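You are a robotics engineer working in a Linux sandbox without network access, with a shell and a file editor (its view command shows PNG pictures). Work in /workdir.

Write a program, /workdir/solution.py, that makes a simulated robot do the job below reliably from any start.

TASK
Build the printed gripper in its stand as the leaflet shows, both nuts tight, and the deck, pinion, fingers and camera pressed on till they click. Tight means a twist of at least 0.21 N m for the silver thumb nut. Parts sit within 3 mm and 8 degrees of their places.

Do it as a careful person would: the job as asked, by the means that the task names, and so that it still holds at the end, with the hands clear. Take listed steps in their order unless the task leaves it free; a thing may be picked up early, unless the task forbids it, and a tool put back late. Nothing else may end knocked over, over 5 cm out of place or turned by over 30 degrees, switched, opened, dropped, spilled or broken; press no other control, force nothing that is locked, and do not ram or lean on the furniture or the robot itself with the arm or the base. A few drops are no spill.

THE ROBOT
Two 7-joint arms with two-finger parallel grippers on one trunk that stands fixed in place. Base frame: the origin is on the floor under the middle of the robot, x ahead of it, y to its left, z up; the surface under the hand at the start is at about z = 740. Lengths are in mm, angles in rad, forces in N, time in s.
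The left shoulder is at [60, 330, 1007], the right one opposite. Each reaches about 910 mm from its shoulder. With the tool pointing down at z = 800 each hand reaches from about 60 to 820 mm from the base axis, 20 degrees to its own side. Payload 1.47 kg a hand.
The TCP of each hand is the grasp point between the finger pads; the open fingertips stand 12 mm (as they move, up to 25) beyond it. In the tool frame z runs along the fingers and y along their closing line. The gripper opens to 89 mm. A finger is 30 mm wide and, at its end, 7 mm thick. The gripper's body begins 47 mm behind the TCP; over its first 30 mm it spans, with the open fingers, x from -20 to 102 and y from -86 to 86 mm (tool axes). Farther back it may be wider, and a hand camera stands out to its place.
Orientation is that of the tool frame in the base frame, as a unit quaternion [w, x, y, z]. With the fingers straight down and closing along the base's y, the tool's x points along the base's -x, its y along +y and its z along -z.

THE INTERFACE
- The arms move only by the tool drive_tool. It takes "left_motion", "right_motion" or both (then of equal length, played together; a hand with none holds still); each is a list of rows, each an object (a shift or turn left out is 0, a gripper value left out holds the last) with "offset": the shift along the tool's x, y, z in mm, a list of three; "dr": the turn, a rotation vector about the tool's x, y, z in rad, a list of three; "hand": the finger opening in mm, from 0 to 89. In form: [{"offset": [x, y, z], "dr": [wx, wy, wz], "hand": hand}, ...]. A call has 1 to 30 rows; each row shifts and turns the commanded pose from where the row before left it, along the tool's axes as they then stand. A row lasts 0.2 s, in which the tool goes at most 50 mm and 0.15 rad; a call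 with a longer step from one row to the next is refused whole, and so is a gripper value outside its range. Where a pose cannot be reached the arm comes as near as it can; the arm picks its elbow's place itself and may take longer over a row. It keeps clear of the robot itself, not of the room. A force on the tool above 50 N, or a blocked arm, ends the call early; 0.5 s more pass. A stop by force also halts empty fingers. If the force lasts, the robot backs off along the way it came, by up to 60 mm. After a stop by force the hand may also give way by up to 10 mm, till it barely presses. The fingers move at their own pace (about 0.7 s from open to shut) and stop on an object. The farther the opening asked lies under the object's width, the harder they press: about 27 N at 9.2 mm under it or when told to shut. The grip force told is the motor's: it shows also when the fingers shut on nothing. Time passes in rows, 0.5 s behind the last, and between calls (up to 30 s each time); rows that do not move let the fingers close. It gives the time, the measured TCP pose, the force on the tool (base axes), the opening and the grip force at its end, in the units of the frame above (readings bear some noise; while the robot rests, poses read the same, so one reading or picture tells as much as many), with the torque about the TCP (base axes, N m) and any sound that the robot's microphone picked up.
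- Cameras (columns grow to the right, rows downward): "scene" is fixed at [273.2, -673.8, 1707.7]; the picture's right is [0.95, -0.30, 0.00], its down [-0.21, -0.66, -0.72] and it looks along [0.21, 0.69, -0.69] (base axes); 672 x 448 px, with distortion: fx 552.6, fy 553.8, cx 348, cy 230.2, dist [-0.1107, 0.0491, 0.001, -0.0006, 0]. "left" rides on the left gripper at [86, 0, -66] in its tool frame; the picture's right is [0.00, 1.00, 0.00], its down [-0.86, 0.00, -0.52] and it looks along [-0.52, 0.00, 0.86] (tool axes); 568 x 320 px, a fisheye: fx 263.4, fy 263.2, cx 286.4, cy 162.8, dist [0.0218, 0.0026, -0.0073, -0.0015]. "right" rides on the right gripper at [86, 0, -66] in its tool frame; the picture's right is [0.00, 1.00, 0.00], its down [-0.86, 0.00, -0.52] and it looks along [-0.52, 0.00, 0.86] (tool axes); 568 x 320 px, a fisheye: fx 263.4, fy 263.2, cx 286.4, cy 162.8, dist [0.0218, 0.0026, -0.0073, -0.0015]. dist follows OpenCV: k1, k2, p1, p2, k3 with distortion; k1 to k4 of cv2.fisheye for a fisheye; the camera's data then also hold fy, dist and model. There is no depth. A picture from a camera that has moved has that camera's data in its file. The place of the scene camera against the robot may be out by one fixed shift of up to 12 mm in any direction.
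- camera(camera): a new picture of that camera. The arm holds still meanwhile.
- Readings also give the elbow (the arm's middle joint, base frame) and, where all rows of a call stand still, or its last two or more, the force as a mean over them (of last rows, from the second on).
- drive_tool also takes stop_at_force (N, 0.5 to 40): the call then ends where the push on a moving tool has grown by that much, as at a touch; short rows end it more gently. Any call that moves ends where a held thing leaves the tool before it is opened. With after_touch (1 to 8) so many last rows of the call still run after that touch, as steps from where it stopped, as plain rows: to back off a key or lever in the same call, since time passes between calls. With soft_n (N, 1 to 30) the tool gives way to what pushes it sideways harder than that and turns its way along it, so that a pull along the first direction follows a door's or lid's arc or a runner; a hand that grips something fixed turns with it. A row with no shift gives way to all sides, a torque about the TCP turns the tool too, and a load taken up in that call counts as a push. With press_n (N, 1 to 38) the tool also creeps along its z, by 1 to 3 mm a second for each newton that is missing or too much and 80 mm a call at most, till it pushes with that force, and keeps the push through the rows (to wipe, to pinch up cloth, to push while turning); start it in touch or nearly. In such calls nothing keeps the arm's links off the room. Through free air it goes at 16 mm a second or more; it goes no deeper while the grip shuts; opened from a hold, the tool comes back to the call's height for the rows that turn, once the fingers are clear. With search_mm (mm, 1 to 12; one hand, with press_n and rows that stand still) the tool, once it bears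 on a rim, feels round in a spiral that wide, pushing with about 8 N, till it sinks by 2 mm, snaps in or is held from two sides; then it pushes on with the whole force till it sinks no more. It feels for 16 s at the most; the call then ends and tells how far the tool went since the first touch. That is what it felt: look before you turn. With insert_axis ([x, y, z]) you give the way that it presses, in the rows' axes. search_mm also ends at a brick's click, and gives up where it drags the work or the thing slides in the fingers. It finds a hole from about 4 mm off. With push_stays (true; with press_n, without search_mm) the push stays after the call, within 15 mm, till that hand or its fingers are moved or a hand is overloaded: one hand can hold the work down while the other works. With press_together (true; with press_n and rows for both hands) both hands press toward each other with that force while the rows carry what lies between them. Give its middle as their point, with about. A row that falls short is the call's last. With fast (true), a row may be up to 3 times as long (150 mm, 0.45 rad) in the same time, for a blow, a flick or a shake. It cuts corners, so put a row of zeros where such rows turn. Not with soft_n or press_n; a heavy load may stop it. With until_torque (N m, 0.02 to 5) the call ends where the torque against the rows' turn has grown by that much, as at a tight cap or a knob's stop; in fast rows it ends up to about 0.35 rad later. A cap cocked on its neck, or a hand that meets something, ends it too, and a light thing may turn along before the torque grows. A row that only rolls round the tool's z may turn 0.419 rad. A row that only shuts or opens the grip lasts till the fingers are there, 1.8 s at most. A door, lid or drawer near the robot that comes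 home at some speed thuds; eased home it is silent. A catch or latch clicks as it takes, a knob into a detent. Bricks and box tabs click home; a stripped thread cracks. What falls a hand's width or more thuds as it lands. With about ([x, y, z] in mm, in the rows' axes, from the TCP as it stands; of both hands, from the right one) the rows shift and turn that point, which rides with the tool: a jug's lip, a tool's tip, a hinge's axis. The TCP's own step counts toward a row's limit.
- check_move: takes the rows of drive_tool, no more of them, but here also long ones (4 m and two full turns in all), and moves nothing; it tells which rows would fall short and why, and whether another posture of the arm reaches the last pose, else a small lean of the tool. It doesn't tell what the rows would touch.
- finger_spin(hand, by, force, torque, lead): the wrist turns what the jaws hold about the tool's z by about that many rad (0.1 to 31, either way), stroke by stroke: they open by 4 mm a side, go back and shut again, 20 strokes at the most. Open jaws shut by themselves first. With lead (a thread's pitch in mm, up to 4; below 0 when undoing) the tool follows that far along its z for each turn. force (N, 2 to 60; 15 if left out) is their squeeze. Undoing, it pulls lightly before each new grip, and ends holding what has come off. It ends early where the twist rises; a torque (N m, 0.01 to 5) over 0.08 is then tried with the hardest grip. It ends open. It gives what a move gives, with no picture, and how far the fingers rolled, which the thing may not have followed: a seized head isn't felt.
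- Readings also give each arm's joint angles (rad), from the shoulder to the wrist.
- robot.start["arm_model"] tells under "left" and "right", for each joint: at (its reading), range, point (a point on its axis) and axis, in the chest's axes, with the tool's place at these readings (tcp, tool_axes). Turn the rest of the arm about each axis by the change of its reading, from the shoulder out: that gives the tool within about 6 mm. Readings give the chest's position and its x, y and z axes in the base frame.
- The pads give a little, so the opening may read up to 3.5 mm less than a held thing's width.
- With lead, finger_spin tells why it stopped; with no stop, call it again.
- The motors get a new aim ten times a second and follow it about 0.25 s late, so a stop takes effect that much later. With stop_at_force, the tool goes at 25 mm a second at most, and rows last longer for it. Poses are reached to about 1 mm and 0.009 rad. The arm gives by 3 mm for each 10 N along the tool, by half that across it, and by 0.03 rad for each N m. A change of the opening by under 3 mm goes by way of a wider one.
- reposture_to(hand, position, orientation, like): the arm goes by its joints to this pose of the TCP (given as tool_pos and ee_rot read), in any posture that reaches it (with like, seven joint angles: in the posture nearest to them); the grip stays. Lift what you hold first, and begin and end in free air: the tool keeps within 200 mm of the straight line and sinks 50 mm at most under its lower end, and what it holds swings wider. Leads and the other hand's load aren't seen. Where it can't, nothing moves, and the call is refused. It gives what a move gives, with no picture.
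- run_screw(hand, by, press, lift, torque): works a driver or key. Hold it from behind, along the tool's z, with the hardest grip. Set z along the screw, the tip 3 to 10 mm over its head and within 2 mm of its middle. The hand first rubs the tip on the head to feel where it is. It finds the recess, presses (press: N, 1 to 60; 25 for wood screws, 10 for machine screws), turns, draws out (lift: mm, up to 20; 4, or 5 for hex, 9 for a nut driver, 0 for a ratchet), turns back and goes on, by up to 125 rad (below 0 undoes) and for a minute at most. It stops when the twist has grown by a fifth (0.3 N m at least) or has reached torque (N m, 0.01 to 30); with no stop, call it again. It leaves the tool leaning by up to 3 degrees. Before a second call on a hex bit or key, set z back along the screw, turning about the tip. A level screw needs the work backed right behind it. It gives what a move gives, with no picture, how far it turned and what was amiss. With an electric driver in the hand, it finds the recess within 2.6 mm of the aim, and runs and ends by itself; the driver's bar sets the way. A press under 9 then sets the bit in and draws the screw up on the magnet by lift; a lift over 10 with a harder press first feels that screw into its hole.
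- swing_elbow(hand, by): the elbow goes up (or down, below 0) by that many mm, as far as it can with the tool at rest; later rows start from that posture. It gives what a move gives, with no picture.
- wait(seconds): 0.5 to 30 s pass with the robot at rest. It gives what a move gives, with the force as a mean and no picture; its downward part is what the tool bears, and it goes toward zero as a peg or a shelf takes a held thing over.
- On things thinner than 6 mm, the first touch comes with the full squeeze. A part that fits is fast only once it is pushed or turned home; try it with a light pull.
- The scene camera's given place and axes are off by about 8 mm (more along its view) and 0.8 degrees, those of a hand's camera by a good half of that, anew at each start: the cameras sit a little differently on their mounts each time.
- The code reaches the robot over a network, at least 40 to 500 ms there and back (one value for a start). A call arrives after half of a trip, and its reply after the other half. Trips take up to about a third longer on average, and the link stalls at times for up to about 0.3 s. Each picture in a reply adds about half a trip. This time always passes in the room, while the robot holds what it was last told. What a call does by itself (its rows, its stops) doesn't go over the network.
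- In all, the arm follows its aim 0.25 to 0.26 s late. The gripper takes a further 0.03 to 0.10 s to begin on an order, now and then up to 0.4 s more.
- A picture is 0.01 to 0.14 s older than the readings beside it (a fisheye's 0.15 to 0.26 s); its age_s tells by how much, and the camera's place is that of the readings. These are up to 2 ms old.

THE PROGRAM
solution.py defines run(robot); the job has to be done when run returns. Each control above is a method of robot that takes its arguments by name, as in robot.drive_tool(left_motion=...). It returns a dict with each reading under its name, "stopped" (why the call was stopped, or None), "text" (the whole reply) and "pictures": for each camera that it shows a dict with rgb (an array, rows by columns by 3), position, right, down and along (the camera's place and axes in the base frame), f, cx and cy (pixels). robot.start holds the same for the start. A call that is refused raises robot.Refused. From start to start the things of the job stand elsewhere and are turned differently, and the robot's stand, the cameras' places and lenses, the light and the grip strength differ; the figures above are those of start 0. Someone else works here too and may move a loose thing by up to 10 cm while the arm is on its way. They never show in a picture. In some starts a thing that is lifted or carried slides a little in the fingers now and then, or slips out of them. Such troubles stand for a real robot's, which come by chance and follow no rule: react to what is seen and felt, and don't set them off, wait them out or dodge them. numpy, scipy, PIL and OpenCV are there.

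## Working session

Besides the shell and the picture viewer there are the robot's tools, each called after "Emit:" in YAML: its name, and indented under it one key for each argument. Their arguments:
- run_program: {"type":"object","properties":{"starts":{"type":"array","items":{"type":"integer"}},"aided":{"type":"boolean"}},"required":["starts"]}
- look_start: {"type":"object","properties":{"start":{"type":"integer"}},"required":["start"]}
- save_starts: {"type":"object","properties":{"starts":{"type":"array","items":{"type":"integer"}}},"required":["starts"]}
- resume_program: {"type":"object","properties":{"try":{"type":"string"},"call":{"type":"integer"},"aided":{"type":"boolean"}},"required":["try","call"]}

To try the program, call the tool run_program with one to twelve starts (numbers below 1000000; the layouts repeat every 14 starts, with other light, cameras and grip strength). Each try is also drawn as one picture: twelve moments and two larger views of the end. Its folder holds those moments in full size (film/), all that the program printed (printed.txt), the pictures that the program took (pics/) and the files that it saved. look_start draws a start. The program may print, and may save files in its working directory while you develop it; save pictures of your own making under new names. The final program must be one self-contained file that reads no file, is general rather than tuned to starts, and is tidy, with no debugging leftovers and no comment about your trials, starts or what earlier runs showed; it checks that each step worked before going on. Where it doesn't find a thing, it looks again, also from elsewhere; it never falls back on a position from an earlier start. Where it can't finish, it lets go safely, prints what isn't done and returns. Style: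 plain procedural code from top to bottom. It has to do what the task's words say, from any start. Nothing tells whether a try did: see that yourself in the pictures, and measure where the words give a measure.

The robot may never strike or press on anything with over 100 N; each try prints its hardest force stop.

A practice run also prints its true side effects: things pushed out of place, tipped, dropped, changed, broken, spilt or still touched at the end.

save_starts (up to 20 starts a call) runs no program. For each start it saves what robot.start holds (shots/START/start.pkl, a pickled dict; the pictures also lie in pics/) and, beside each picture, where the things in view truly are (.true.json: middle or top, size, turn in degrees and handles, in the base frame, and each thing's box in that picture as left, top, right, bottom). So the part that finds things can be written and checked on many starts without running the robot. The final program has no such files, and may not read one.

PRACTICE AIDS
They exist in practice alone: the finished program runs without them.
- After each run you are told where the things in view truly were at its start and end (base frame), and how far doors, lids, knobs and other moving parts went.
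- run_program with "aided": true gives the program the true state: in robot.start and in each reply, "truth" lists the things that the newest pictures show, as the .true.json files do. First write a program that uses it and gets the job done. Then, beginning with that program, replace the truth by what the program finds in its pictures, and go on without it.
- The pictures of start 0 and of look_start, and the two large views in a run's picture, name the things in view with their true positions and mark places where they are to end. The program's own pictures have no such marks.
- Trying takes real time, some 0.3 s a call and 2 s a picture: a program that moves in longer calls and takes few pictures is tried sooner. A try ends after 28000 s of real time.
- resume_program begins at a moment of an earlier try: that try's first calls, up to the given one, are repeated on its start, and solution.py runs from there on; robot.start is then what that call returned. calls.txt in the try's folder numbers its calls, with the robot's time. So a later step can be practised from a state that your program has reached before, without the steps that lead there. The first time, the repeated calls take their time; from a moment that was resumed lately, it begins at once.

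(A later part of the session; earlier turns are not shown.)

```bash
cd /workdir; cat src/10_head.py src/25_arms.py
```

```text
"""Builds the printed gripper in its stand, step by step as the leaflet shows.

Every part is found by fitting its shape to the edges in the hand cameras' pictures.
The left hand puts the parts in from straight above. A part that it cannot take like
that is first set down in front of the stand, by either hand.

Poses are 4 x 4 matrices. Lengths are in mm, angles in degrees, joint angles in rad.
"""
import contextlib
import functools
import itertools
import re

import cv2
import numpy as np
from scipy import ndimage, optimize, spatial
from scipy.spatial.transform import Rotation

HANDS = ("left", "right")
W = {}  # the robot, its last readings and all that is known of the table


class Trouble(Exception):
    """A step did not work."""


class Refusal(Trouble):
    """The robot would not make a move."""


SETBACKS = (Trouble, ValueError, IndexError)  # the last two come from pictures in which nothing can be fitted


# ---------------------------------------------------------------- poses

def shift(x=0.0, y=0.0, z=0.0):
    T = np.eye(4)
    T[:3, 3] = x, y, z
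    return T


def turn(x=0.0, y=0.0, z=0.0):
    T = np.eye(4)
    T[:3, :3] = cv2.Rodrigues(np.radians([x, y, z]))[0]
    return T


def nudge(v):
    return shift(*v[:3]) @ turn(*v[3:6])


def raised(T, by):
    return shift(z=by) @ T


def inv(T):
    return np.linalg.inv(T)


def apply(T, points):
    return np.asarray(points, float) @ T[:3, :3].T + T[:3, 3]


def rotvec(T):
    return np.degrees(Rotation.from_matrix(T[:3, :3]).as_rotvec())


def wrap(angle, period=360.0):
    return (angle + period / 2) % period - period / 2


def heading(T):
    return np.degrees(np.arctan2(T[1, 0], T[0, 0]))


def lean(T):
    return np.degrees(np.arccos(np.clip(T[2, 2], -1, 1)))


def apart(A, B):
    return np.hypot(*(A[:2, 3] - B[:2, 3]))


DOWN, HALF_TURN = turn(y=180), turn(z=180)


# ---------------------------------------------------------------- the arms

def command(name, **arguments):
    """Calls one of the robot's controls, keeps its readings and notices a part that has left the fingers."""
    try:
        W["read"] = getattr(W["robot"], name)(**arguments)
    except W["robot"].Refused as refusal:
        raise Refusal(f"{name} was refused: {refusal}")
    W["heard"] += str(W["read"].get("heard") or "")
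    for thing in filter(None, map(held_by, HANDS)):
        if opening_of(thing["hand"]) < thing["width"] - 5:
            forget(thing)
            W["fallen"].add(thing["kind"])
            W["aim"].clear()
            raise Trouble(f"the {thing['kind']} slipped out of the fingers")
    return W["read"]


def held_by(hand):
    return next((t for t in W["things"] if t["hand"] == hand), None)


def forget(thing):
    W["things"] = [t for t in W["things"] if t is not thing]


def tool_pose(hand):
    """The tool's pose as its camera has it: the arm's own readings are out by a millimetre or two."""
    T = shift(*W["read"][hand + "_tool_pos"] + W["bias"][hand])
    T[:3, :3] = Rotation.from_quat(np.roll(W["read"][hand + "_ee_rot"], -1)).as_matrix()
    return T


def opening_of(hand):
    return W["read"][hand + "_grip_width"]


def joints_of(hand):
    return np.array(W["read"][hand + "_joint angles"], float)


def shoulder(hand):
    return np.add(W["arms"][hand]["point"][0], W["chest"])


def forward(hand, q):
    """The tool's pose at these joint angles, and a point and the direction of each joint's axis."""
    model, R, t = W["arms"][hand], np.eye(3), W["chest"]
    points, axes = np.array(model["point"], float), np.array(model["axis"], float)
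    for i in range(7):
        step = cv2.Rodrigues(axes[i] * (q[i] - model["at"][i]))[0]
        points[i], axes[i], t = R @ points[i] + t, R @ axes[i], R @ (points[i] - step @ points[i]) + t
        R = R @ step
    T = shift(*R @ model["tcp"] + t)
    T[:3, :3] = R @ np.transpose(model["tool_axes"])
    return T, points, axes


def posture(hand, T):
    """Joint angles that reach T with the elbow up and some room to spare, or None."""
    side = -1 if hand == "left" else 1
    out = T[:3, 3] - 250 * T[:3, 2] - shoulder(hand)
    if np.linalg.norm(out) > 735:
        return None
    bearing = np.degrees(np.arctan2(out[1], out[0]))
    upright = T @ DOWN
    twist = np.degrees(np.arctan2(upright[1, 0] - upright[0, 1], upright[0, 0] + upright[1, 1]))
    q = np.array([side * np.radians(bearing), 0.4, 0, 1.6, 0, 1.1, -side * np.radians(wrap(twist - 180 - bearing))])
    low, high = np.transpose(W["arms"][hand]["range"]) + [[0.1], [-0.1]]
    low[3], low[2], high[2] = 0.6, 0, 0
    for _ in range(40):
        now, points, axes = forward(hand, q)
        error = np.r_[T[:3, 3] - now[:3, 3], 300 * cv2.Rodrigues(T[:3, :3] @ now[:3, :3].T)[0][:, 0]]
        if np.linalg.norm(error) < 1:
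            return q
        J = np.r_[np.cross(axes, now[:3, 3] - points).T, 300 * axes.T] * (high > low)
        step = J.T @ np.linalg.solve(J @ J.T + 100 * np.eye(6), error)
        q = np.clip(q + step * min(1, 0.4 / np.abs(step).max()), low, high)
        if not low[6] < q[6] < high[6] and np.linalg.norm(error[:3]) < 20:  # the elbow makes up for the wrist's stop
            low[2], high[2], low[6], high[6] = -0.5, 0.5, q[6], q[6]
    return None


def aim_of(hand):
    """The pose that the arm was last told to hold, from which its next row starts."""
    return shift(*W["bias"][hand]) @ W["aim"][hand] if hand in W["aim"] else tool_pose(hand)


def move(hand, T, step=20.0, rest=0, **options):
    """Moves the tool straight to T, step mm in a row, and rests for some rows. Returns why it was stopped, or None."""
    start = aim_of(hand)
    way, spin = T[:3, 3] - start[:3, 3], np.radians(rotvec(inv(start) @ T))
    n = int(max(np.linalg.norm(way) / step, np.linalg.norm(spin) / 0.08)) + 1
    rows = [dict(offset=(way / n @ start[:3, :3] @ cv2.Rodrigues(spin * i / n)[0]).tolist(), dr=(spin / n).tolist())
            for i in range(n)] + [dict(offset=[0, 0, 0])] * rest
    for first in range(0, len(rows), 30):
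        stopped = command("drive_tool", **{hand + "_motion": rows[first:first + 30]}, **options)["stopped"]
        if stopped:
            share = (tool_pose(hand) - start)[:3, 3] @ way / max(way @ way, 1e-6)
            T = shift(*way * share) @ start @ turn(*np.degrees(spin) * np.clip(share, 0, 1))
            break
    W["aim"][hand] = shift(*-W["bias"][hand]) @ T
    return stopped


def carry(hand, T, **options):
    stopped = move(hand, T, **options)
    if stopped:
        raise Trouble(f"the {hand} hand was stopped: {stopped}")


def reposture(hand, T, joints):
    """Takes the arm to T by its joints. Returns why it was stopped, or None."""
    aim = shift(*-W["bias"][hand]) @ T
    quaternion = np.roll(Rotation.from_matrix(aim[:3, :3]).as_quat(), 1)
    stopped = command("reposture_to", hand=hand, position=aim[:3, 3].tolist(), orientation=quaternion.tolist(),
                      like=joints.tolist())["stopped"]
    W["aim"][hand] = shift(*-W["bias"][hand]) @ tool_pose(hand) if stopped else aim
    return stopped


def relax(hand):
    """Lets the arm rest where it is, without pushing."""
    reposture(hand, tool_pose(hand), joints_of(hand))


def set_grip(hand, opening):
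    command("drive_tool", **{hand + "_motion": [dict(hand=float(np.clip(opening, 0, 89)))]})
```

```bash
cd /workdir; cat src/20_shapes.py src/30_vision.py
```

```text
# ---------------------------------------------------------------- shapes

def rect(x0, x1, y0, y1):
    return np.array([[x0, y0], [x1, y0], [x1, y1], [x0, y1]], float)


def circle(r, x=0.0, n=20):
    a = np.arange(n) * 2 * np.pi / n
    return np.c_[x + r * np.cos(a), r * np.sin(a)]


def rounded(hx, hy, r, n=3):
    corners = []
    for k, (sx, sy) in enumerate([(1, 1), (-1, 1), (-1, -1), (1, -1)]):
        a = (k + np.arange(n + 1) / n) * np.pi / 2
        corners.append(np.c_[sx * (hx - r) + r * np.cos(a), sy * (hy - r) + r * np.sin(a)])
    return np.vstack(corners)


def level(outline, z):
    return np.c_[np.asarray(outline, float), np.full(len(outline), float(z))]


def prism(outline, z0, z1, top=None):
    return np.stack([level(outline, z0), level(outline if top is None else top, z1)])


def box(x0, x1, y0, y1, z0, z1, taper=0.0):
    return prism(rect(x0, x1, y0, y1), z0, z1, rect(x0 + taper, x1 - taper, y0 + taper, y1 - taper))


def faces(solid):
    """The normals and offsets of a convex solid's faces: sides, bottom, top."""
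    low, high = solid
    normals = np.cross(np.roll(low, -1, 0) - low, high - low)
    normals = np.vstack([normals / np.linalg.norm(normals, axis=1, keepdims=True), [0, 0, -1], [0, 0, 1]])
    return normals, np.sum(normals * np.vstack([low, low[:1], high[:1]]), axis=1)


def within(hulls, points, margin=0.0):
    return np.any([np.all(points @ n.T <= d + margin, axis=-1) for n, d in hulls], axis=0)


def shape(solids, marks=(), step=1.5):
    """Convex solids and outlines drawn on them, with points along their edges and over their skin."""
    hulls = [faces(s) for s in solids]
    facing = [(0, np.sign(m[0, 1]), 0) if np.ptp(m[:, 2]) else (0, 0, 1 if m[0, 2] else -1) for m in marks]
    lines = [(a, b, n, n) for m, n in zip(marks, facing) for a, b in zip(m, np.roll(m, -1, 0))]
    skin = []
    for (low, high), (n, _) in zip(solids, hulls):
        for i in range(len(low)):
            lines += [(low[i - 1], low[i], n[:-2][i - 1], n[-2]), (high[i - 1], high[i], n[:-2][i - 1], n[-1]),
                      (low[i], high[i], n[i], n[:-2][i - 1])]
        lo, hi = low.min(0), np.maximum(low.max(0), high.max(0))
        grid = np.stack(np.meshgrid(*[np.linspace(a + 0.6, b - 0.6, 2 + int((b - a) / (2.5 * step)))
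                                      for a, b in zip(lo, hi)]), -1).reshape(-1, 3)
        skin.append(grid[within([faces((low, high))], grid) & ~within([faces((low, high))], grid, -2.5)])
    lines = np.array(lines, float)
    length = np.linalg.norm(lines[:, 1] - lines[:, 0], axis=1)
    counts = np.maximum(1, np.round(length / step)).astype(int)
    start, end, n1, n2 = np.repeat(lines, counts, 0).transpose(1, 0, 2)
    points = start + np.concatenate([(np.arange(k) + 0.5) / k for k in counts])[:, None] * (end - start)
    along = (end - start) / np.repeat(length, counts)[:, None]
    a = (np.arange(24)[:, None] + 0.5) * np.pi / 12
    ring = n1[:, None] * np.cos(a) + np.cross(along, n1)[:, None] * np.sin(a)
    filled = within(hulls, points[:, None] + 0.2 * ring).mean(1)
    drawn = np.all(n1 == n2, axis=1)
    smooth = (np.sum(n1 * n2, axis=1) > 0.85) & ~drawn
    keep = drawn | (filled < 0.47) | (smooth & (filled < 0.55))
    corners = np.vstack([s.reshape(-1, 3) for s in solids])
    return dict(solids=solids, hulls=hulls, corners=corners, skin=np.vstack(skin), points=points[keep],
                along=along[keep], n1=n1[keep], n2=n2[keep], smooth=smooth[keep], drawn=drawn[keep],
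                middle=(corners.min(0) + corners.max(0)) / 2, size=np.ptp(corners, axis=0))


def part_shapes():
    """Each part as it sits in the gripper, its origin under its middle. x is to the right, y to the back."""
    pocket = [[-28.8, -22.8], [18.9, -22.8], [28.8, -12.9], [28.8, 22.8], [-28.8, 22.8]]
    key = [[18.9, -22.8], [28.8, -22.8], [28.8, -12.9]]
    keyed_wall = [[18.4, -22], [18.6, -22], [28, -12.6], [28, 22], [18.4, 22]]
    channel = np.array([[-46.5, -23.3], [28.3, -23.3], [28.3, -9.8], [15.9, -9.8], [15.9, 9.8], [46.5, 9.8]])
    motor = rounded(17.35, 17.35, 3.8, 1)
    slot = rect(13.3, 46.9, 14.1, 23.3)
    tooth = level([[9.1, -1.85], [13.9, -0.35], [13.9, 0.35], [9.1, 1.85]], 0)
    rack_tooth = np.array([[-2.35, -1.8], [-0.55, -6.3], [0.55, -6.3], [2.35, -1.8]])
    return dict(
        stand=shape([box(-49.7, 49.7, -41.7, 41.7, 0, 8), box(49.7, 71.8, -11.7, 11.7, 0, 4.5),
                     box(-71.8, -49.7, -11.7, 11.7, 0, 4.5), box(-36, 36, -30, -22.8, 8, 16),
                     box(-36, 36, 22.8, 30, 8, 16), box(-36, -28.8, -22.8, 22.8, 8, 16),
                     box(28.8, 36, -22.8, 22.8, 8, 16), prism(key, 8, 16)],
                    [level(pocket, 8), level(rect(-36, 36, -30, 30), 8)], 2.5),
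        case=shape([box(-18.4, 18.4, -22, 22, 0, 5), box(-18.4, 18.4, -22, -18.1, 5, 10),
                    box(-18.4, 18.4, 18.1, 22, 5, 10), box(-28, -18.4, -22, 22, 0, 42), prism(keyed_wall, 0, 42),
                    box(20.2, 26.2, -3, 3, 42, 46.3), box(20.2, 26.2, -3, 3, 46.3, 47.4, 1),
                    box(-26.2, -20.2, -7, 7, 42, 46.3), box(-26.2, -20.2, -7, 7, 46.3, 47.4, 1)], step=2),
        motor=shape([prism(motor, 0, 33.7), prism(circle(11), 33.7, 36), prism(circle(2.45, n=12), 36, 59.7)],
                    [level(motor, 9.3), level(motor, 25.8)], 2),
        deck=shape([prism(rounded(84, 27, 6.4), 0, 18.8), box(-11, 11, -48, -27, 0, 15.5),
                    box(-23, 23, 27, 42.5, 0, 15.5), prism(circle(2.9, 74, 12), 18.8, 30),
                    prism(circle(2.9, -74, 12), 18.8, 30)],
                   [level(np.vstack([channel, -channel]), 18.8), level(rect(-6.3, 6.3, -44.4, -31.8), 15.5),
                    level(rect(-18.3, 18.3, 35.5, 37.5), 15.5)], 2.5),
        pinion=shape([prism(circle(9.6), 0, 9.6), prism(circle(8.1), 9.6, 21)]
                     + [prism(apply(turn(z=30 * k), tooth)[:, :2], 0, 9.6) for k in range(12)],
                     [level(circle(2.75, n=12), z) for z in (0, 21)]),
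        rack=shape([box(-27, 27, -1.8, 6.5, 0, 10.3), box(15.3, 27, -1.7, 6.5, 10.3, 36.3),
                    box(15.3, 27, -1.7, 6.5, 36.3, 38, 1.3)]
                   + [prism(rack_tooth + [-24.6 + 2 * np.pi * k, 0], 0, 10.3) for k in range(8)]),
        cover=shape([prism(rounded(84, 27, 6.6), 0, 5)],
                    [level(m, 5) for m in (slot, -slot, circle(8.65), circle(3.3, 74, 12), circle(3.3, -74, 12))], 2),
        nut=shape([prism(circle(7.5), 0, 12.7), prism(circle(13.6), 12.7, 22.8)],
                  [level(circle(3.5, n=12), z) for z in (0, 22.8)]),
        finger=shape([box(-13, 13, -17.5, 17.5, 0, 18.8), box(-13, -3.2, -17.5, -1.7, 18.8, 56.5),
                      box(-13, -3.2, -17.5, -1.7, 56.5, 58, 1.5)], [level(rect(-3.4, 9.1, 4.9, 13.9), 0)]),
        tip=shape([box(-8.4, 8.4, -11.35, 11.35, 0, 23.2), box(-8.4, 8.4, -11.35, 11.35, 23.2, 25, 1.5)],
                  [level(rect(-5.4, 5.4, -8.4, 8.4), 0)]),
        board=shape([box(-17.9, 17.9, -0.8, 0.8, 0, 40), box(-11, 11, -6.4, 6.4, 22, 37.8)],
                    [level(rect(-15.9, 15.9, 1.1, 8.2), y)[:, [0, 2, 1]] for y in (-0.8, 0.8)]),
        mast=shape([box(-6, 6, -6, 6, 0, 50), prism(circle(3.85, n=16), 50, 57.8),
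                    prism(circle(3.85, n=16), 57.8, 59, circle(2.8, n=16))]),
        camera=shape([prism(circle(13), 0, 18.3), prism(circle(13), 18.3, 20, circle(12)),
                      prism(circle(6.8), 20, 25.6)], [level(circle(4.2, n=12), 0)]),
        block=shape([box(-52.5, 52.5, -18, 18, 0, 12)], step=2.5),
        rest=shape([box(-60, 60, -30, 30, 0, 4), box(-60, -50, -30, 30, 4, 14), box(50, 60, -30, 30, 4, 14)], step=2.5))


SHAPES = part_shapes()


def fingertip(opening):
    """How far the fingertips stand beyond the TCP."""
    return -25.0 + 50.0 * np.sqrt(1 - ((opening - 22.0) / 100.0) ** 2)


def hand_solids(opening):
    """The fingers and the gripper's body in the tool frame."""
    y, z = opening / 2, fingertip(opening)
    solids = [box(-29, 29, -52, 52, -75, -44), box(-38, 38, -52, 52, -185, -75), box(-57, -30, -25, 25, -119, -79),
              box(72, 109, -14, 14, -98, -61), box(30, 75, -6, 6, -122, -80)]
    for x, y0, y1, z0, z1 in ((16, 0, 6.7, -39, 0), (9, 6.7, 12.5, -39, -9), (15, 0, 15, -70, -39),
                              (8, 15, 30, -72, -48), (8, 30, 50, -85, -57)):
        solids += [box(-x, x, y + y0, y + y1, z + z0, z + z1), box(-x, x, -y - y1, -y - y0, z + z0, z + z1)]
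    return solids


# ---------------------------------------------------------------- pictures

MOUNT = shift(86.4, 0, -66) @ turn(y=-31.08) @ turn(z=90)  # a hand camera's nominal pose in its tool's frame


def as_view(hand, picture):
    """A hand camera's picture, with the camera's nominal pose and the tool's pose."""
    u, _, vt = np.linalg.svd(np.array([picture[k] for k in ("right", "down", "along")], float).T)
    nominal = shift(*picture["position"])
    nominal[:3, :3] = u @ vt
    return dict(hand=hand, nominal=nominal, tool=nominal @ inv(MOUNT), opening=opening_of(hand), rgb=picture["rgb"],
                tone=np.sqrt(picture["rgb"].astype(np.float32) * 255), focal=np.array([picture["f"], picture["fy"]]),
                centre=np.array([picture["cx"], picture["cy"]]), dist=np.array(picture["dist"], float))


def camera_pose(view):
    return view["nominal"] @ W["camera_error"][view["hand"]]


def pixels(view, points):
    """Where points in the camera's frame show in its fisheye picture."""
    r = np.hypot(points[..., 0], points[..., 1]) + 1e-9
    angle = np.minimum(np.arctan2(r, points[..., 2]), 1.5)
    scale = angle * np.polyval(np.r_[view["dist"][::-1], 1], angle * angle) / r
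    return points[..., :2] * scale[..., None] * view["focal"] + view["centre"]


def in_picture(view, uv, border=4):
    h, w = view["rgb"].shape[:2]
    return ((np.abs(uv[..., 0] - w / 2) < w / 2 - border) & (np.abs(uv[..., 1] - h / 2) < h / 2 - border)
            & (np.linalg.norm((uv - view["centre"]) / view["focal"], axis=-1) < 1.0))


def sample(image, uv):
    """The image's values at the given pixels, which may be in an array of any shape."""
    flat = uv.reshape(-1, 2).astype(np.float32)
    padded = np.resize(flat, (len(flat) // 1000 + 1, 1000, 2))
    values = cv2.remap(image, padded, None, cv2.INTER_LINEAR, borderMode=cv2.BORDER_REPLICATE)
    return values.reshape((-1,) + image.shape[2:])[:len(flat)].reshape(uv.shape[:-1] + image.shape[2:])


def hidden(hulls, points, eye, margin=-0.05):
    """Which points have one of the convex hulls between them and the eye."""
    rays = eye - points
    covered = np.zeros(len(points), bool)
    for normals, offsets in hulls:
        rate = rays @ normals.T
        t = (offsets + margin - points @ normals.T) / np.where(np.abs(rate) < 1e-9, 1e-9, rate)
        covered |= np.maximum(np.where(rate < 0, t, -1).max(1), 1e-3) < np.where(rate >= 0, t, 1).min(1)
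    return covered


def behind(view, T, points, others=()):
    """Which points of a thing at T are out of the picture, or behind the fingers or other things."""
    eye, world = camera_pose(view)[:3, 3], apply(T, points)
    covered = ~in_picture(view, pixels(view, apply(inv(camera_pose(view)), world)))
    if "fingers" not in view:
        view["fingers"] = [faces(s) for s in hand_solids(view["opening"])[5:]]
    back = inv(view["tool"])
    covered |= hidden(view["fingers"], apply(back, world), apply(back, eye), 0.8)
    for kind, U in others:
        back, other = inv(U), SHAPES[kind]
        local, local_eye = apply(back, world), apply(back, eye)
        ray = local.mean(0) - local_eye
        miss = np.linalg.norm(np.cross(other["middle"] - local_eye, ray)) / np.linalg.norm(ray)
        if miss < (np.linalg.norm(other["size"]) + np.linalg.norm(np.ptp(local, axis=0))) / 2:
            covered |= hidden(other["hulls"], local, local_eye, -0.3)
    return covered


def visible_edges(kind, T, view, others=(), every=1):
    """Points on the part's edges that the view shows, and the edges' directions, in the part's frame."""
    s = SHAPES[kind]
    eye = apply(inv(T), camera_pose(view)[:3, 3])
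    facing1, facing2 = (np.sum((eye - s["points"]) * s[n], axis=1) > 0 for n in ("n1", "n2"))
    k = np.flatnonzero(np.where(s["smooth"], facing1 != facing2, facing1 | facing2))[::every]
    k = k[~hidden(s["hulls"], s["points"][k], eye)]
    k = k[~behind(view, T, s["points"][k], others)] if len(k) else k
    return s["points"][k], s["along"][k]


def edge_pixels(view, to_camera, points, along):
    """The pixels of edge points and the edges' normals in the picture."""
    uv = pixels(view, apply(to_camera, points))
    tangent = pixels(view, apply(to_camera, points + 0.1 * along)) - uv
    return uv, tangent[:, ::-1] * [1, -1] / (np.linalg.norm(tangent, axis=1, keepdims=True) + 1e-9)


def nearest_edges(view, uv, normals, spread):
    """How far along each normal the likeliest edge of the picture lies, and its contrast."""
    s = np.arange(-2 * spread - 1, 2 * spread + 1.01, 0.5)
    across = uv[:, None] + s[:, None] * normals[:, None]
    side = normals[:, None, ::-1] * [1, -1]
    profile = sum(sample(view["tone"], across + k * side) for k in (-1, 0, 1)) / 3
    slope = np.linalg.norm(profile[:, 2:] - profile[:, :-2], axis=2)
    peak = (slope[:, 1:-1] >= slope[:, 2:]) & (slope[:, 1:-1] > slope[:, :-2])
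    merit = np.sqrt(slope[:, 1:-1]) * peak * np.exp(-0.5 * (s[2:-2] / spread) ** 2)
    i, k = np.arange(len(uv)), merit.argmax(1) + 1
    a, b, c = slope[i, k - 1], slope[i, k], slope[i, k + 1]
    return s[k + 1] + 0.25 * (a - c) / np.minimum(a - 2 * b + c, -1e-6), b * (merit.max(1) > 0)


def fit_edges(sights, frames, sigma, spreads):
    """Finds the parameters, each near 0 within its sigma, that put model edges on the pictures' edges.

    sights lists (view, points, along); frames(parameters) gives each one's pose in its camera.
    Returns the parameters and the share of the points that have an edge under them.
    """
    x, sigma = np.zeros(len(sigma)), np.asarray(sigma, float)
    free = np.flatnonzero(sigma)
    support = [np.zeros(1)]
    for spread in spreads:
        H, g, support = np.diag(sigma[free] ** -2.0), -x[free] / sigma[free] ** 2, [np.zeros(1)]
        now, varied = frames(x), [frames(x + 0.01 * np.eye(len(x))[j]) for j in free]
        for i, (view, points, along) in enumerate(sights):
            if len(points) == 0:
                continue
            uv, normals = edge_pixels(view, now[i], points, along)
            miss, contrast = nearest_edges(view, uv, normals, spread)
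            weight = np.clip((contrast - 2) / 15, 0, 1) / (1 + (2 * miss / spread) ** 2) ** 2
            J = np.array([np.sum((pixels(view, apply(f[i], points)) - uv) * normals, axis=1) / 0.01 for f in varied])
            H, g = H + (J * weight) @ J.T, g + J @ (weight * miss)
            support.append(np.clip((contrast - 2) / 6, 0, 1) * np.exp(-0.5 * (miss / 0.7) ** 2))
        x[free] += np.linalg.solve(H, g)
    return x, np.concatenate(support).mean()


def refine(kind, T, views, sigma, others=(), spreads=(3, 2, 1.5, 1, 1), axes=None):
    """Fits a part's pose near T. sigma holds its freedom along and about the axes (the base's, if none)."""
    pivot = shift(*apply(T, SHAPES[kind]["middle"]))
    if axes is not None:
        pivot[:3, :3] = axes[:3, :3]
    rest = inv(pivot) @ T
    sights = [(v,) + visible_edges(kind, T, v, others) for v in views]
    cameras = [inv(camera_pose(v)) @ pivot for v in views]
    x, support = fit_edges(sights, lambda x: [c @ nudge(x) @ rest for c in cameras], sigma, spreads)
    return pivot @ nudge(x) @ rest, support
```

```bash
cd /workdir; cat src/35_find.py src/40_travel.py
```

```text
# ---------------------------------------------------------------- finding things

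# Tints are log(red / green) and log(blue / green), less those of the table's wood.
TINTS = dict(rack=(0.44, -0.58), pinion=(0.0, -0.9), camera=(0.11, 0.7), finger=(0.83, 0.07), mast=(-1.0, 0.25),
             board=(-0.8, -0.19), deck=(-1.0, 0.66))
GREY = np.array([-0.17, 0.25])
# The range of log brightness of the grey things, less that of the wood.
GREYS = dict(tip=(-9, -0.65), case=(-1.5, 0.0), motor=(-9, 9), nut=(-0.6, 9), cover=(0.05, 9), stand=(-9, 9),
             block=(-9, -0.4))
COUNTS = dict(case=1, motor=1, deck=1, pinion=1, rack=2, cover=1, nut=2, finger=2, tip=2, board=1, mast=1, camera=1,
              block=1)
# The turn about its upright axis after which a part looks the same (0 for a round one).
PERIODS = dict(motor=90, pinion=30, cover=180, nut=0, tip=180, mast=90, camera=0, block=180, stand=180)
FLAT, FREE = (5, 5, 0, 0, 0, 10), (5, 5, 5, 10, 10, 10)  # a part's freedom on the table, and anywhere
REST_HEIGHT, SOCKET_HEIGHT = 14.3, 4.0  # of the cover on its rest and of the mast in its block
HEADWAY = 47  # the free height under the deck


def ramp(x, x0, x1):
    return np.clip((x - x0) / (x1 - x0), 0, 1)


def tints(view):
    """The picture's tints and brightness, relative to the wood's."""
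    if "tints" not in view:
        log = np.log(cv2.GaussianBlur(view["rgb"].astype(np.float32), (0, 0), 0.6) + 6)
        tint, light = log[..., [0, 2]] - log[..., 1:2], log.mean(2)
        if view["hand"] not in W["wood"]:
            grid = np.mgrid[330:800:8, -150:420:8, W["table"]:W["table"] + 1].reshape(3, -1).T
            grid = grid[~behind(view, np.eye(4), grid)]
            W["wood"][view["hand"]] = np.median(sample(tint, pixels(view, apply(inv(camera_pose(view)), grid))), 0)
        tint = tint - W["wood"][view["hand"]]
        wood = np.linalg.norm(tint, axis=2) < 0.07
        view["tints"] = tint, light - np.median(light[wood] if wood.sum() > 500 else light)
    return view["tints"]


def likeness(view, kind):
    """How much each pixel has the colour of that kind of thing, from 0 to 1."""
    if ("like", kind) not in view:
        tint, light = tints(view)
        if kind == "wood":
            like = ramp(tint @ GREY / (GREY @ GREY), 0.5, 0.3) * ramp(np.linalg.norm(tint, axis=2), 0.35, 0.2)
            like *= ramp(light, -1.3, -0.9)
        else:
            colour = np.array(TINTS.get(kind, GREY))
            share = tint @ colour / (colour @ colour)
            aside = np.abs(tint @ [colour[1], -colour[0]]) / (colour @ colour)
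            if kind in TINTS:
                like = ramp(share, 0.3, 0.55) * ramp(aside / np.maximum(share, 0.3), 0.4, 0.2)
            else:
                like = np.maximum(ramp(share, 0.3, 0.55), ramp(light, -0.9, -1.3)) * ramp(share, 2.2, 1.7)
                like *= ramp(aside, 0.9, 0.55) * ramp(light, GREYS[kind][0] - 0.2, GREYS[kind][0])
                like *= ramp(light, GREYS[kind][1] + 0.2, GREYS[kind][1])
        view["like", kind] = (like * 255).astype(np.uint8)
    return view["like", kind] / np.float32(255)


def silhouette(kind, T, view):
    mask = np.zeros(view["rgb"].shape[:2], np.uint8)
    to_camera = inv(camera_pose(view)) @ T
    for solid in SHAPES[kind]["solids"]:
        corners = solid.reshape(-1, 3)
        uv = pixels(view, apply(to_camera, np.vstack([corners, (corners + np.roll(corners, 1, 0)) / 2])))
        cv2.fillConvexPoly(mask, cv2.convexHull(np.round(uv * 8).astype(np.int32)), 1, shift=3)
    return mask


def shown(kind, T, view, others=()):
    """The share of a part that is in the picture and not behind something else."""
    points = SHAPES[kind]["skin"]
    return 1 - behind(view, T, points[::1 + len(points) // 60], others).mean()


def colour_match(kind, T, view, others=()):
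    """Whether the part's colour fills its outline at T and ends there."""
    like, points = likeness(view, kind), SHAPES[kind]["skin"]
    points = points[~behind(view, T, points, others)]
    if len(points) < 3:
        return 0.0
    inside = sample(like, pixels(view, apply(inv(camera_pose(view)) @ T, points))).mean()
    mask = silhouette(kind, T, view)
    ring = cv2.dilate(mask, np.ones((9, 9))) > cv2.dilate(mask, np.ones((3, 3)))
    return inside * (1 - 0.8 * like[ring].mean()) if ring.any() else 0.0


def laid(kind, tilt):
    """The pose of a part that rests at that tilt, with its middle over the origin."""
    T = tilt @ shift(*-SHAPES[kind]["middle"])
    return raised(T, -apply(T, SHAPES[kind]["corners"])[:, 2].min())


def resting_poses(kind):
    """The ways a part is laid out on the table, each with the period of its turn."""
    T = laid(kind, turn(x=90 * (kind == "board")))
    return [(raised(T, z), PERIODS.get(kind, 360)) for z in (0, REST_HEIGHT)[:1 + (kind == "cover")]]


def tilted_poses(kind, directions):
    """The same with each of these directions of the part pointing down, but for those that look alike."""
    period, poses = PERIODS.get(kind, 360), []
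    for x, y, z in directions:
        around = wrap(np.degrees(np.arctan2(y, x)), period) if period > 30 and abs(z) < 0.999 else 0
        T = laid(kind, turn(y=np.degrees(np.arccos(np.clip(-z, -1, 1)))) @ turn(z=-around))
        if all(U[2, :3] @ (T @ turn(z=a))[2, :3] < 0.99 for U, _ in poses for a in range(0, 360, period or 360)):
            poses.append((T, period if abs(z) > 0.999 else 360))
    return poses


@functools.cache
def stable_sides(kind, least):
    """The directions, other than its own down, on which a part rests with its weight that far inside its foot."""
    s, stable = SHAPES[kind], []
    for plane in spatial.ConvexHull(s["corners"]).equations:
        face = s["corners"][s["corners"] @ plane[:3] + plane[3] > -0.3]
        flat = np.linalg.svd(face - face.mean(0))[2][:2].T
        outline = cv2.convexHull((face @ flat).astype(np.float32))
        margin = cv2.pointPolygonTest(outline, (s["skin"].mean(0) @ flat).tolist(), True)
        if plane[2] > -0.99 and margin > least and (np.ptp(face[:, 2]) > 6 or cv2.contourArea(outline) > 100):
            stable.append((-margin, *plane[:3]))
    return [face[1:] for face in sorted(stable)]


@functools.cache
def toppled_poses(kind):
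    """The other ways in which a part can rest on the table."""
    return [] if kind in ("block", "board", "cover") else tilted_poses(kind, stable_sides(kind, -3.5))[:7]


def edge_maps(view, kind, corner, size, zoom):
    """A shrunk window of the picture: its edges in 8 directions, and its likeness to the kind's colour."""
    M = np.array([[zoom, 0, -zoom * corner[0]], [0, zoom, -zoom * corner[1]]])
    tone, like = (cv2.warpAffine(cv2.GaussianBlur(image, (0, 0), 0.45 / zoom), M, (size, size),
                                 borderMode=cv2.BORDER_REPLICATE) for image in (view["tone"], likeness(view, kind)))
    gx, gy = (cv2.Sobel(tone, cv2.CV_32F, *d) / 8 for d in ((1, 0), (0, 1)))
    full = np.linalg.norm([gx, gy], axis=(0, 3)) + 1e-6
    maps = []
    for a in np.arange(8) * np.pi / 8:
        part = np.linalg.norm(gx * np.cos(a) + gy * np.sin(a), axis=2) / full
        maps.append(cv2.GaussianBlur(ramp(full, 1.5, 10) * part ** 4, (0, 0), 0.8))
    return np.array(maps), like


def search(kind, place, radius, views, rests, others=(), turns=None, freedom=FLAT):
    """The best fit of a part lying near the place in one of the resting poses: (score, pose)."""
    s = SHAPES[kind]
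    extent = np.linalg.norm(s["size"]) / 2
    base = shift(place[0], place[1], W["table"])
    middle = apply(base @ rests[0][0], s["middle"])
    windows, step = [], 0.0
    for view in views:
        to_camera = inv(camera_pose(view))
        uv = pixels(view, apply(to_camera, middle + np.vstack([np.zeros(3), np.eye(3)])))
        scale = np.linalg.norm(uv[1:] - uv[0], axis=1).max()
        zoom = min(1.0, 26 / (extent * scale))
        size = int(2.6 * zoom * scale * (extent + radius)) + 12
        corner = uv[0] - size / 2 / zoom
        windows.append((view, to_camera, corner, zoom, size, (uv[1:3] - uv[0]) * zoom,
                        *edge_maps(view, kind, corner, size, zoom)))
        step += 1.4 / (zoom * scale) / len(views)
    n = int(np.ceil(radius / step))
    moves = np.mgrid[-n:n + 1, -n:n + 1].reshape(2, -1).T * step
    skin, found = s["skin"][::1 + len(s["skin"]) // 40], []
    for index, (rest, period) in enumerate(rests):
        for angle in (np.arange(0, max(period, 1), 7.5) if turns is None else turns):
            T, score = base @ turn(z=angle) @ rest, np.zeros(len(moves))
            for view, to_camera, corner, zoom, size, jacobian, maps, like in windows:
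                points, along = visible_edges(kind, T, view, others, 2)
                if len(points) < 8:
                    continue
                uv, normals = edge_pixels(view, to_camera @ T, points, along)
                bins = np.round(np.arctan2(normals[:, 1], normals[:, 0]) * 8 / np.pi).astype(int) % 8
                uv = np.vstack([uv, pixels(view, apply(to_camera @ T, skin))])
                at = np.clip((uv - corner) * zoom + (moves @ jacobian)[:, None] + 0.5, 0, size - 1).astype(int)
                u, v, k = at[..., 0], at[..., 1], len(bins)
                score += maps[bins, v[:, :k], u[:, :k]].mean(1) * (0.3 + like[v[:, k:], u[:, k:]].mean(1))
            found.append((score.max(), index, angle, shift(*moves[score.argmax()]) @ T))
    tried, best = [], (0.0, base @ rests[0][0])
    coarse = 2 / min(w[3] for w in windows)
    for _, index, angle, T in sorted(found, key=lambda f: -f[0]):
        if len(tried) < 3 + len(rests) // 2 and all(
                i != index or abs(wrap(a - angle, max(rests[index][1], 1))) > 20 for i, a in tried):
            tried.append((index, angle))
            T, _ = refine(kind, T, views, freedom, others, (coarse, max(coarse / 2, 1.5)))
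            best = max(best, judge(kind, T, views, others, freedom), key=lambda b: b[0])
    if kind in ("case", "deck"):  # these look nearly the same the other way round
        best = max((judge(kind, best[1] @ turn(z=a), views, others, freedom) for a in (0, 180)), key=lambda b: b[0])
    return best


def judge(kind, T, views, others=(), freedom=FLAT):
    """Refines a part's pose and scores it by edges and colour: (score, pose)."""
    T, support = refine(kind, T, views, freedom, others, (2, 1.5, 1, 1))
    return support * np.sqrt(np.mean([colour_match(kind, T, v, others) for v in views])), T


def explained(kind, T, view, others=()):
    """The share of the picture's edges within a part's outline that are edges of its shape at T."""
    strength = np.linalg.norm([cv2.Sobel(view["tone"], cv2.CV_32F, *d) / 8 for d in ((1, 0), (0, 1))], axis=(0, 3))
    strength = ramp(strength, 3, 12) * cv2.dilate(silhouette(kind, T, view), np.ones((3, 3)))
    points, along = visible_edges(kind, T, view, others)
    uv = pixels(view, apply(inv(camera_pose(view)) @ T, np.vstack([points + d * along for d in (-0.6, 0, 0.6)])))
    drawn = np.zeros(strength.shape, np.uint8)
    drawn[tuple(np.round(uv[in_picture(view, uv, 2)]).astype(int).T[::-1])] = 1
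    return strength[cv2.dilate(drawn, np.ones((3, 3))) > 0].sum() / (strength.sum() + 1)


def table_grid(z=0.0):
    return np.mgrid[240:1000:4, -400:680:4, 0:1][..., 0].transpose(1, 2, 0) + [0, 0, W["table"] + z]


def colour_map(kind, views, z):
    """The likeness to a kind's colour over the table at the height z, and how many of the views show each cell."""
    grid, total, seen = table_grid(z), 0.0, 0.0
    for view in views:
        if "grid" not in view:
            cells = table_grid(10)[::2, ::2]
            clear = ~behind(view, np.eye(4), cells.reshape(-1, 3), built_parts()).reshape(cells.shape[:2])
            view["grid"] = ndimage.binary_erosion(clear, border_value=1).repeat(2, 0).repeat(2, 1)
        local = apply(inv(camera_pose(view)), grid)
        weight = view["grid"] * (400 / np.linalg.norm(local, axis=2)) ** 2
        total, seen = total + weight * sample(likeness(view, kind), pixels(view, local)), seen + weight
    return total / np.maximum(seen, 1e-6), seen


def best_views(kind, T, views, count=2, others=()):
    """The views that show a part at T nearest and most fully."""
    merit = [shown(kind, T, v, others) ** 3 / np.linalg.norm(camera_pose(v)[:3, 3] - T[:3, 3]) for v in views]
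    return [views[i] for i in np.argsort(merit)[::-1][:count] if merit[i] > 0.4 * max(merit)]


def candidates(kind, views, allowed, count, others=(), toppled=False):
    """Fits of a kind of part at the likeliest blobs of its colour in the allowed cells: [(score, pose)]."""
    rests = toppled_poses(kind)[::-1] if toppled else resting_poses(kind)
    if not rests:
        return []
    size = np.abs(rests[-1][0][:3, :3]) @ SHAPES[kind]["size"]
    like, _ = colour_map(kind, views, apply(rests[-1][0], SHAPES[kind]["middle"])[2] * (1.3 if kind == "nut" else 0.8))
    width = np.sqrt(size[0] * size[1]) / 4
    blobs = ndimage.gaussian_filter(like, 0.35 * width) - 0.8 * ndimage.gaussian_filter(like, 0.9 * width)
    peaks = np.argwhere((blobs == ndimage.maximum_filter(blobs, int(width) | 1)) & (blobs > 0.03) & allowed)
    found = []
    for i, j in sorted(peaks, key=lambda p: -blobs[tuple(p)])[:count]:
        place = table_grid()[i, j]
        near = best_views(kind, shift(*place) @ rests[-1][0], views, 2, others)
        if near:
            found.append(search(kind, place, 6 + 0.2 * size[:2].max(), near, rests, others))
    return found


# ---------------------------------------------------------------- keeping clear of things

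FLOOR_CORNER, FLOOR_CELLS = np.array([100.0, -550.0]), (950, 1250)
BALL = np.vstack([level(circle(1, n=12), 0), level(circle(0.7, n=6), -0.7), [[0, 0, -1]]])
PARKED = dict(left=shift(330, 290, 1000) @ turn(z=180) @ DOWN, right=shift(260, -370, 930) @ turn(z=180) @ DOWN)


@functools.cache
def grown_room(margin):
    return cv2.dilate(W["room"], np.ones((2 * margin + 1,) * 2))


def terrain(margin, without=None, more=(), below=np.inf):
    """The heights of the room and of all that begins below a level, in cells of 1 mm, grown by the margin."""
    things = [(kind, T, margin) for kind, T in known(without)] + list(more)
    solids = [(apply(T, s.reshape(-1, 3)), m) for kind, T, m in things for s in SHAPES[kind]["solids"]]
    ground = np.zeros(FLOOR_CELLS, np.float32)
    for corners, grow in sorted((s for s in solids if s[0][:, 2].min() < below), key=lambda s: s[0][:, 2].max()):
        outline = (corners[:, None, :2] + circle(grow - 0.3, n=8) - FLOOR_CORNER).reshape(-1, 2)[:, ::-1]
        cv2.fillConvexPoly(ground, cv2.convexHull(np.round(outline * 8).astype(np.int32)), corners[:, 2].max(), shift=3)
    return np.maximum(ground, grown_room(margin), out=ground)


def skyline(without=None, more=()):
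    """What a hand travels over: the terrain, but no lower than a loose part that someone may have moved."""
    return np.maximum(terrain(10, without, more), W["table"] + 52)


def heights_over(points, ground):
    i, j = np.clip(points[:, :2] - FLOOR_CORNER + 0.5, 0, np.subtract(FLOOR_CELLS, 1)).astype(int).T
    return points[:, 2] - ground[i, j]


def headroom(points, ground):
    return np.min(heights_over(points, ground), initial=np.inf)


@functools.cache
def hand_skin(opening):
    """Points over the hand's surface, in the tool frame."""
    points = []
    for solid in hand_solids(opening):
        low, high = solid.min((0, 1)), solid.max((0, 1))
        counts = 2 + ((high - low) / (5 if high[2] > -20 else 9)).astype(int)
        grid = np.stack(np.meshgrid(*map(np.linspace, low, high, counts)), -1).reshape(-1, 3)
        points.append(grid[np.any((grid == low) | (grid == high), axis=1)])
    return np.vstack(points)


def arm_skin(hand, q):
    p = forward(hand, q)[1]
    return np.vstack([c + r * BALL for c, r in ((p[3], 100), ((p[3] + p[5]) / 2, 85), (p[5], 92), (p[6], 55))])


def loaded_skin(hand):
    """Points over the hand and over what it holds."""
    load = held_by(hand)
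    points = hand_skin(round(opening_of(hand)))
    return points if load is None else np.vstack([points, apply(load["in_hand"], SHAPES[load["kind"]]["skin"])])


def hovering(T, points, ground, least=25):
    """T raised till these points, given in its frame, are well above the ground."""
    return raised(T, np.clip(18 - headroom(apply(T, points), ground), least, 160))


def rise(hand):
    carry(hand, hovering(tool_pose(hand), loaded_skin(hand), skyline()), step=10)


def keep_clear(hand, points):
    """Lifts the hand if these points of it are close over something."""
    if headroom(apply(tool_pose(hand), points), skyline()) < 12:
        carry(hand, hovering(tool_pose(hand), points, skyline()), step=10)


def ready_grip(hand, opening):
    """Sets the empty fingers to that opening, where they touch nothing."""
    keep_clear(hand, np.vstack([hand_skin(round(w)) for w in np.linspace(opening_of(hand), opening, 4)]))
    set_grip(hand, opening)


def reachable(hand, T, ground):
    q = posture(hand, T)
    return q is not None and headroom(arm_skin(hand, q), ground) > 0


def way_is_clear(hand, postures, ground):
    points = loaded_skin(hand)[::3]
    return all(headroom(np.vstack([apply(forward(hand, q)[0], points), arm_skin(hand, q)]), ground) > 8
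               for a, b in zip(postures, postures[1:])
               for q in np.linspace(a, b, int(np.abs(b - a).max() / 0.04) + 3)[1:-1])


def lifted(hand, T, height, inward):
    """T at that height over the table or more, and drawn toward the table's middle till the arm reaches it."""
    middle = np.array([430.0, 0.3 * shoulder(hand)[1], max(T[2, 3], W["table"] + height)])
    for share in np.linspace(inward, 1, 11):
        U = shift(*(middle - T[:3, 3]) * [share, share, 1]) @ T
        if posture(hand, U) is not None:
            return U
    return T


def swing(hand, T, q, splits=3):
    """Takes the arm to T and the joint angles q, in halves if the robot won't go there at once."""
    try:
        stopped = reposture(hand, T, q)
    except Refusal:
        if not splits:
            raise
        half = (joints_of(hand) + q) / 2
        swing(hand, forward(hand, half)[0], half, splits - 1)
        return swing(hand, T, q, splits - 1)
    if stopped:
        raise Trouble(f"the {hand} arm was stopped on its way: {stopped}")


def travel(hand, T):
    """Takes the hand to T by its joints, over and around what stands in the way."""
    other = HANDS[hand == "left"]
    if W["at_work"] == other:
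        W["at_work"] = None
        travel(other, PARKED[other])
    keep_clear(hand, loaded_skin(hand))
    start, ground = tool_pose(hand), skyline()
    routes = [[T]]
    for inward, height in itertools.product((0, 0.3, 1), (130, 160, 200, 260, 320)):
        a, b = lifted(hand, start, height, inward), lifted(hand, T, height, inward)
        routes += [[b, T], [a, T], [a, b, T]]
    for route in routes:
        postures = [posture(hand, U) for U in route]
        if all(q is not None for q in postures) and way_is_clear(hand, [joints_of(hand)] + postures, ground):
            break
    else:
        raise Refusal(f"the {hand} hand has no clear way")
    W["at_work"] = W["at_work"] if T is PARKED[hand] else hand
    for U, q in zip(route, postures):
        swing(hand, U, q)


def look(hand):
    """A picture from the hand's camera, once the arm has come to rest."""
    command("wait", seconds=0.5)
    view = as_view(hand, W["robot"].camera(camera=hand)["pictures"][hand])
    W["bias"][hand] = view["tool"][:3, 3] - W["read"][hand + "_tool_pos"]
    return view


def look_at(hand, aim, distance, stances):
    """A picture of a point from the first (yaw, pitch) of the tool that is within reach, or None."""
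    ground = skyline()
    for yaw, pitch in stances:
        T = turn(z=yaw) @ turn(y=pitch) @ DOWN
        T = shift(*aim - apply(T @ MOUNT, [0, 0, distance])) @ T
        if headroom(apply(T, loaded_skin(hand)), ground) > 15 and reachable(hand, T, ground):
            with contextlib.suppress(Refusal):
                travel(hand, T)
                return look(hand)
    return None


def nearer_hands(point):
    return sorted(HANDS, key=lambda hand: np.linalg.norm(point - shoulder(hand)) - 60 * (hand == "left"))


def views_around(point, distance, yaws):
    """Close pictures of a point from those of these sides that a hand reaches."""
    for hand in nearer_hands(point):
        ready_grip(hand, 89)
        views = [look_at(hand, point, distance, [(yaw, -10), (yaw, 5), (yaw, 25)])
                 or look_at(hand, point, distance + 40, [(yaw, -10), (yaw, 5), (yaw, 25)]) for yaw in yaws]
        if any(views):
            return list(filter(None, views))
    return []
```

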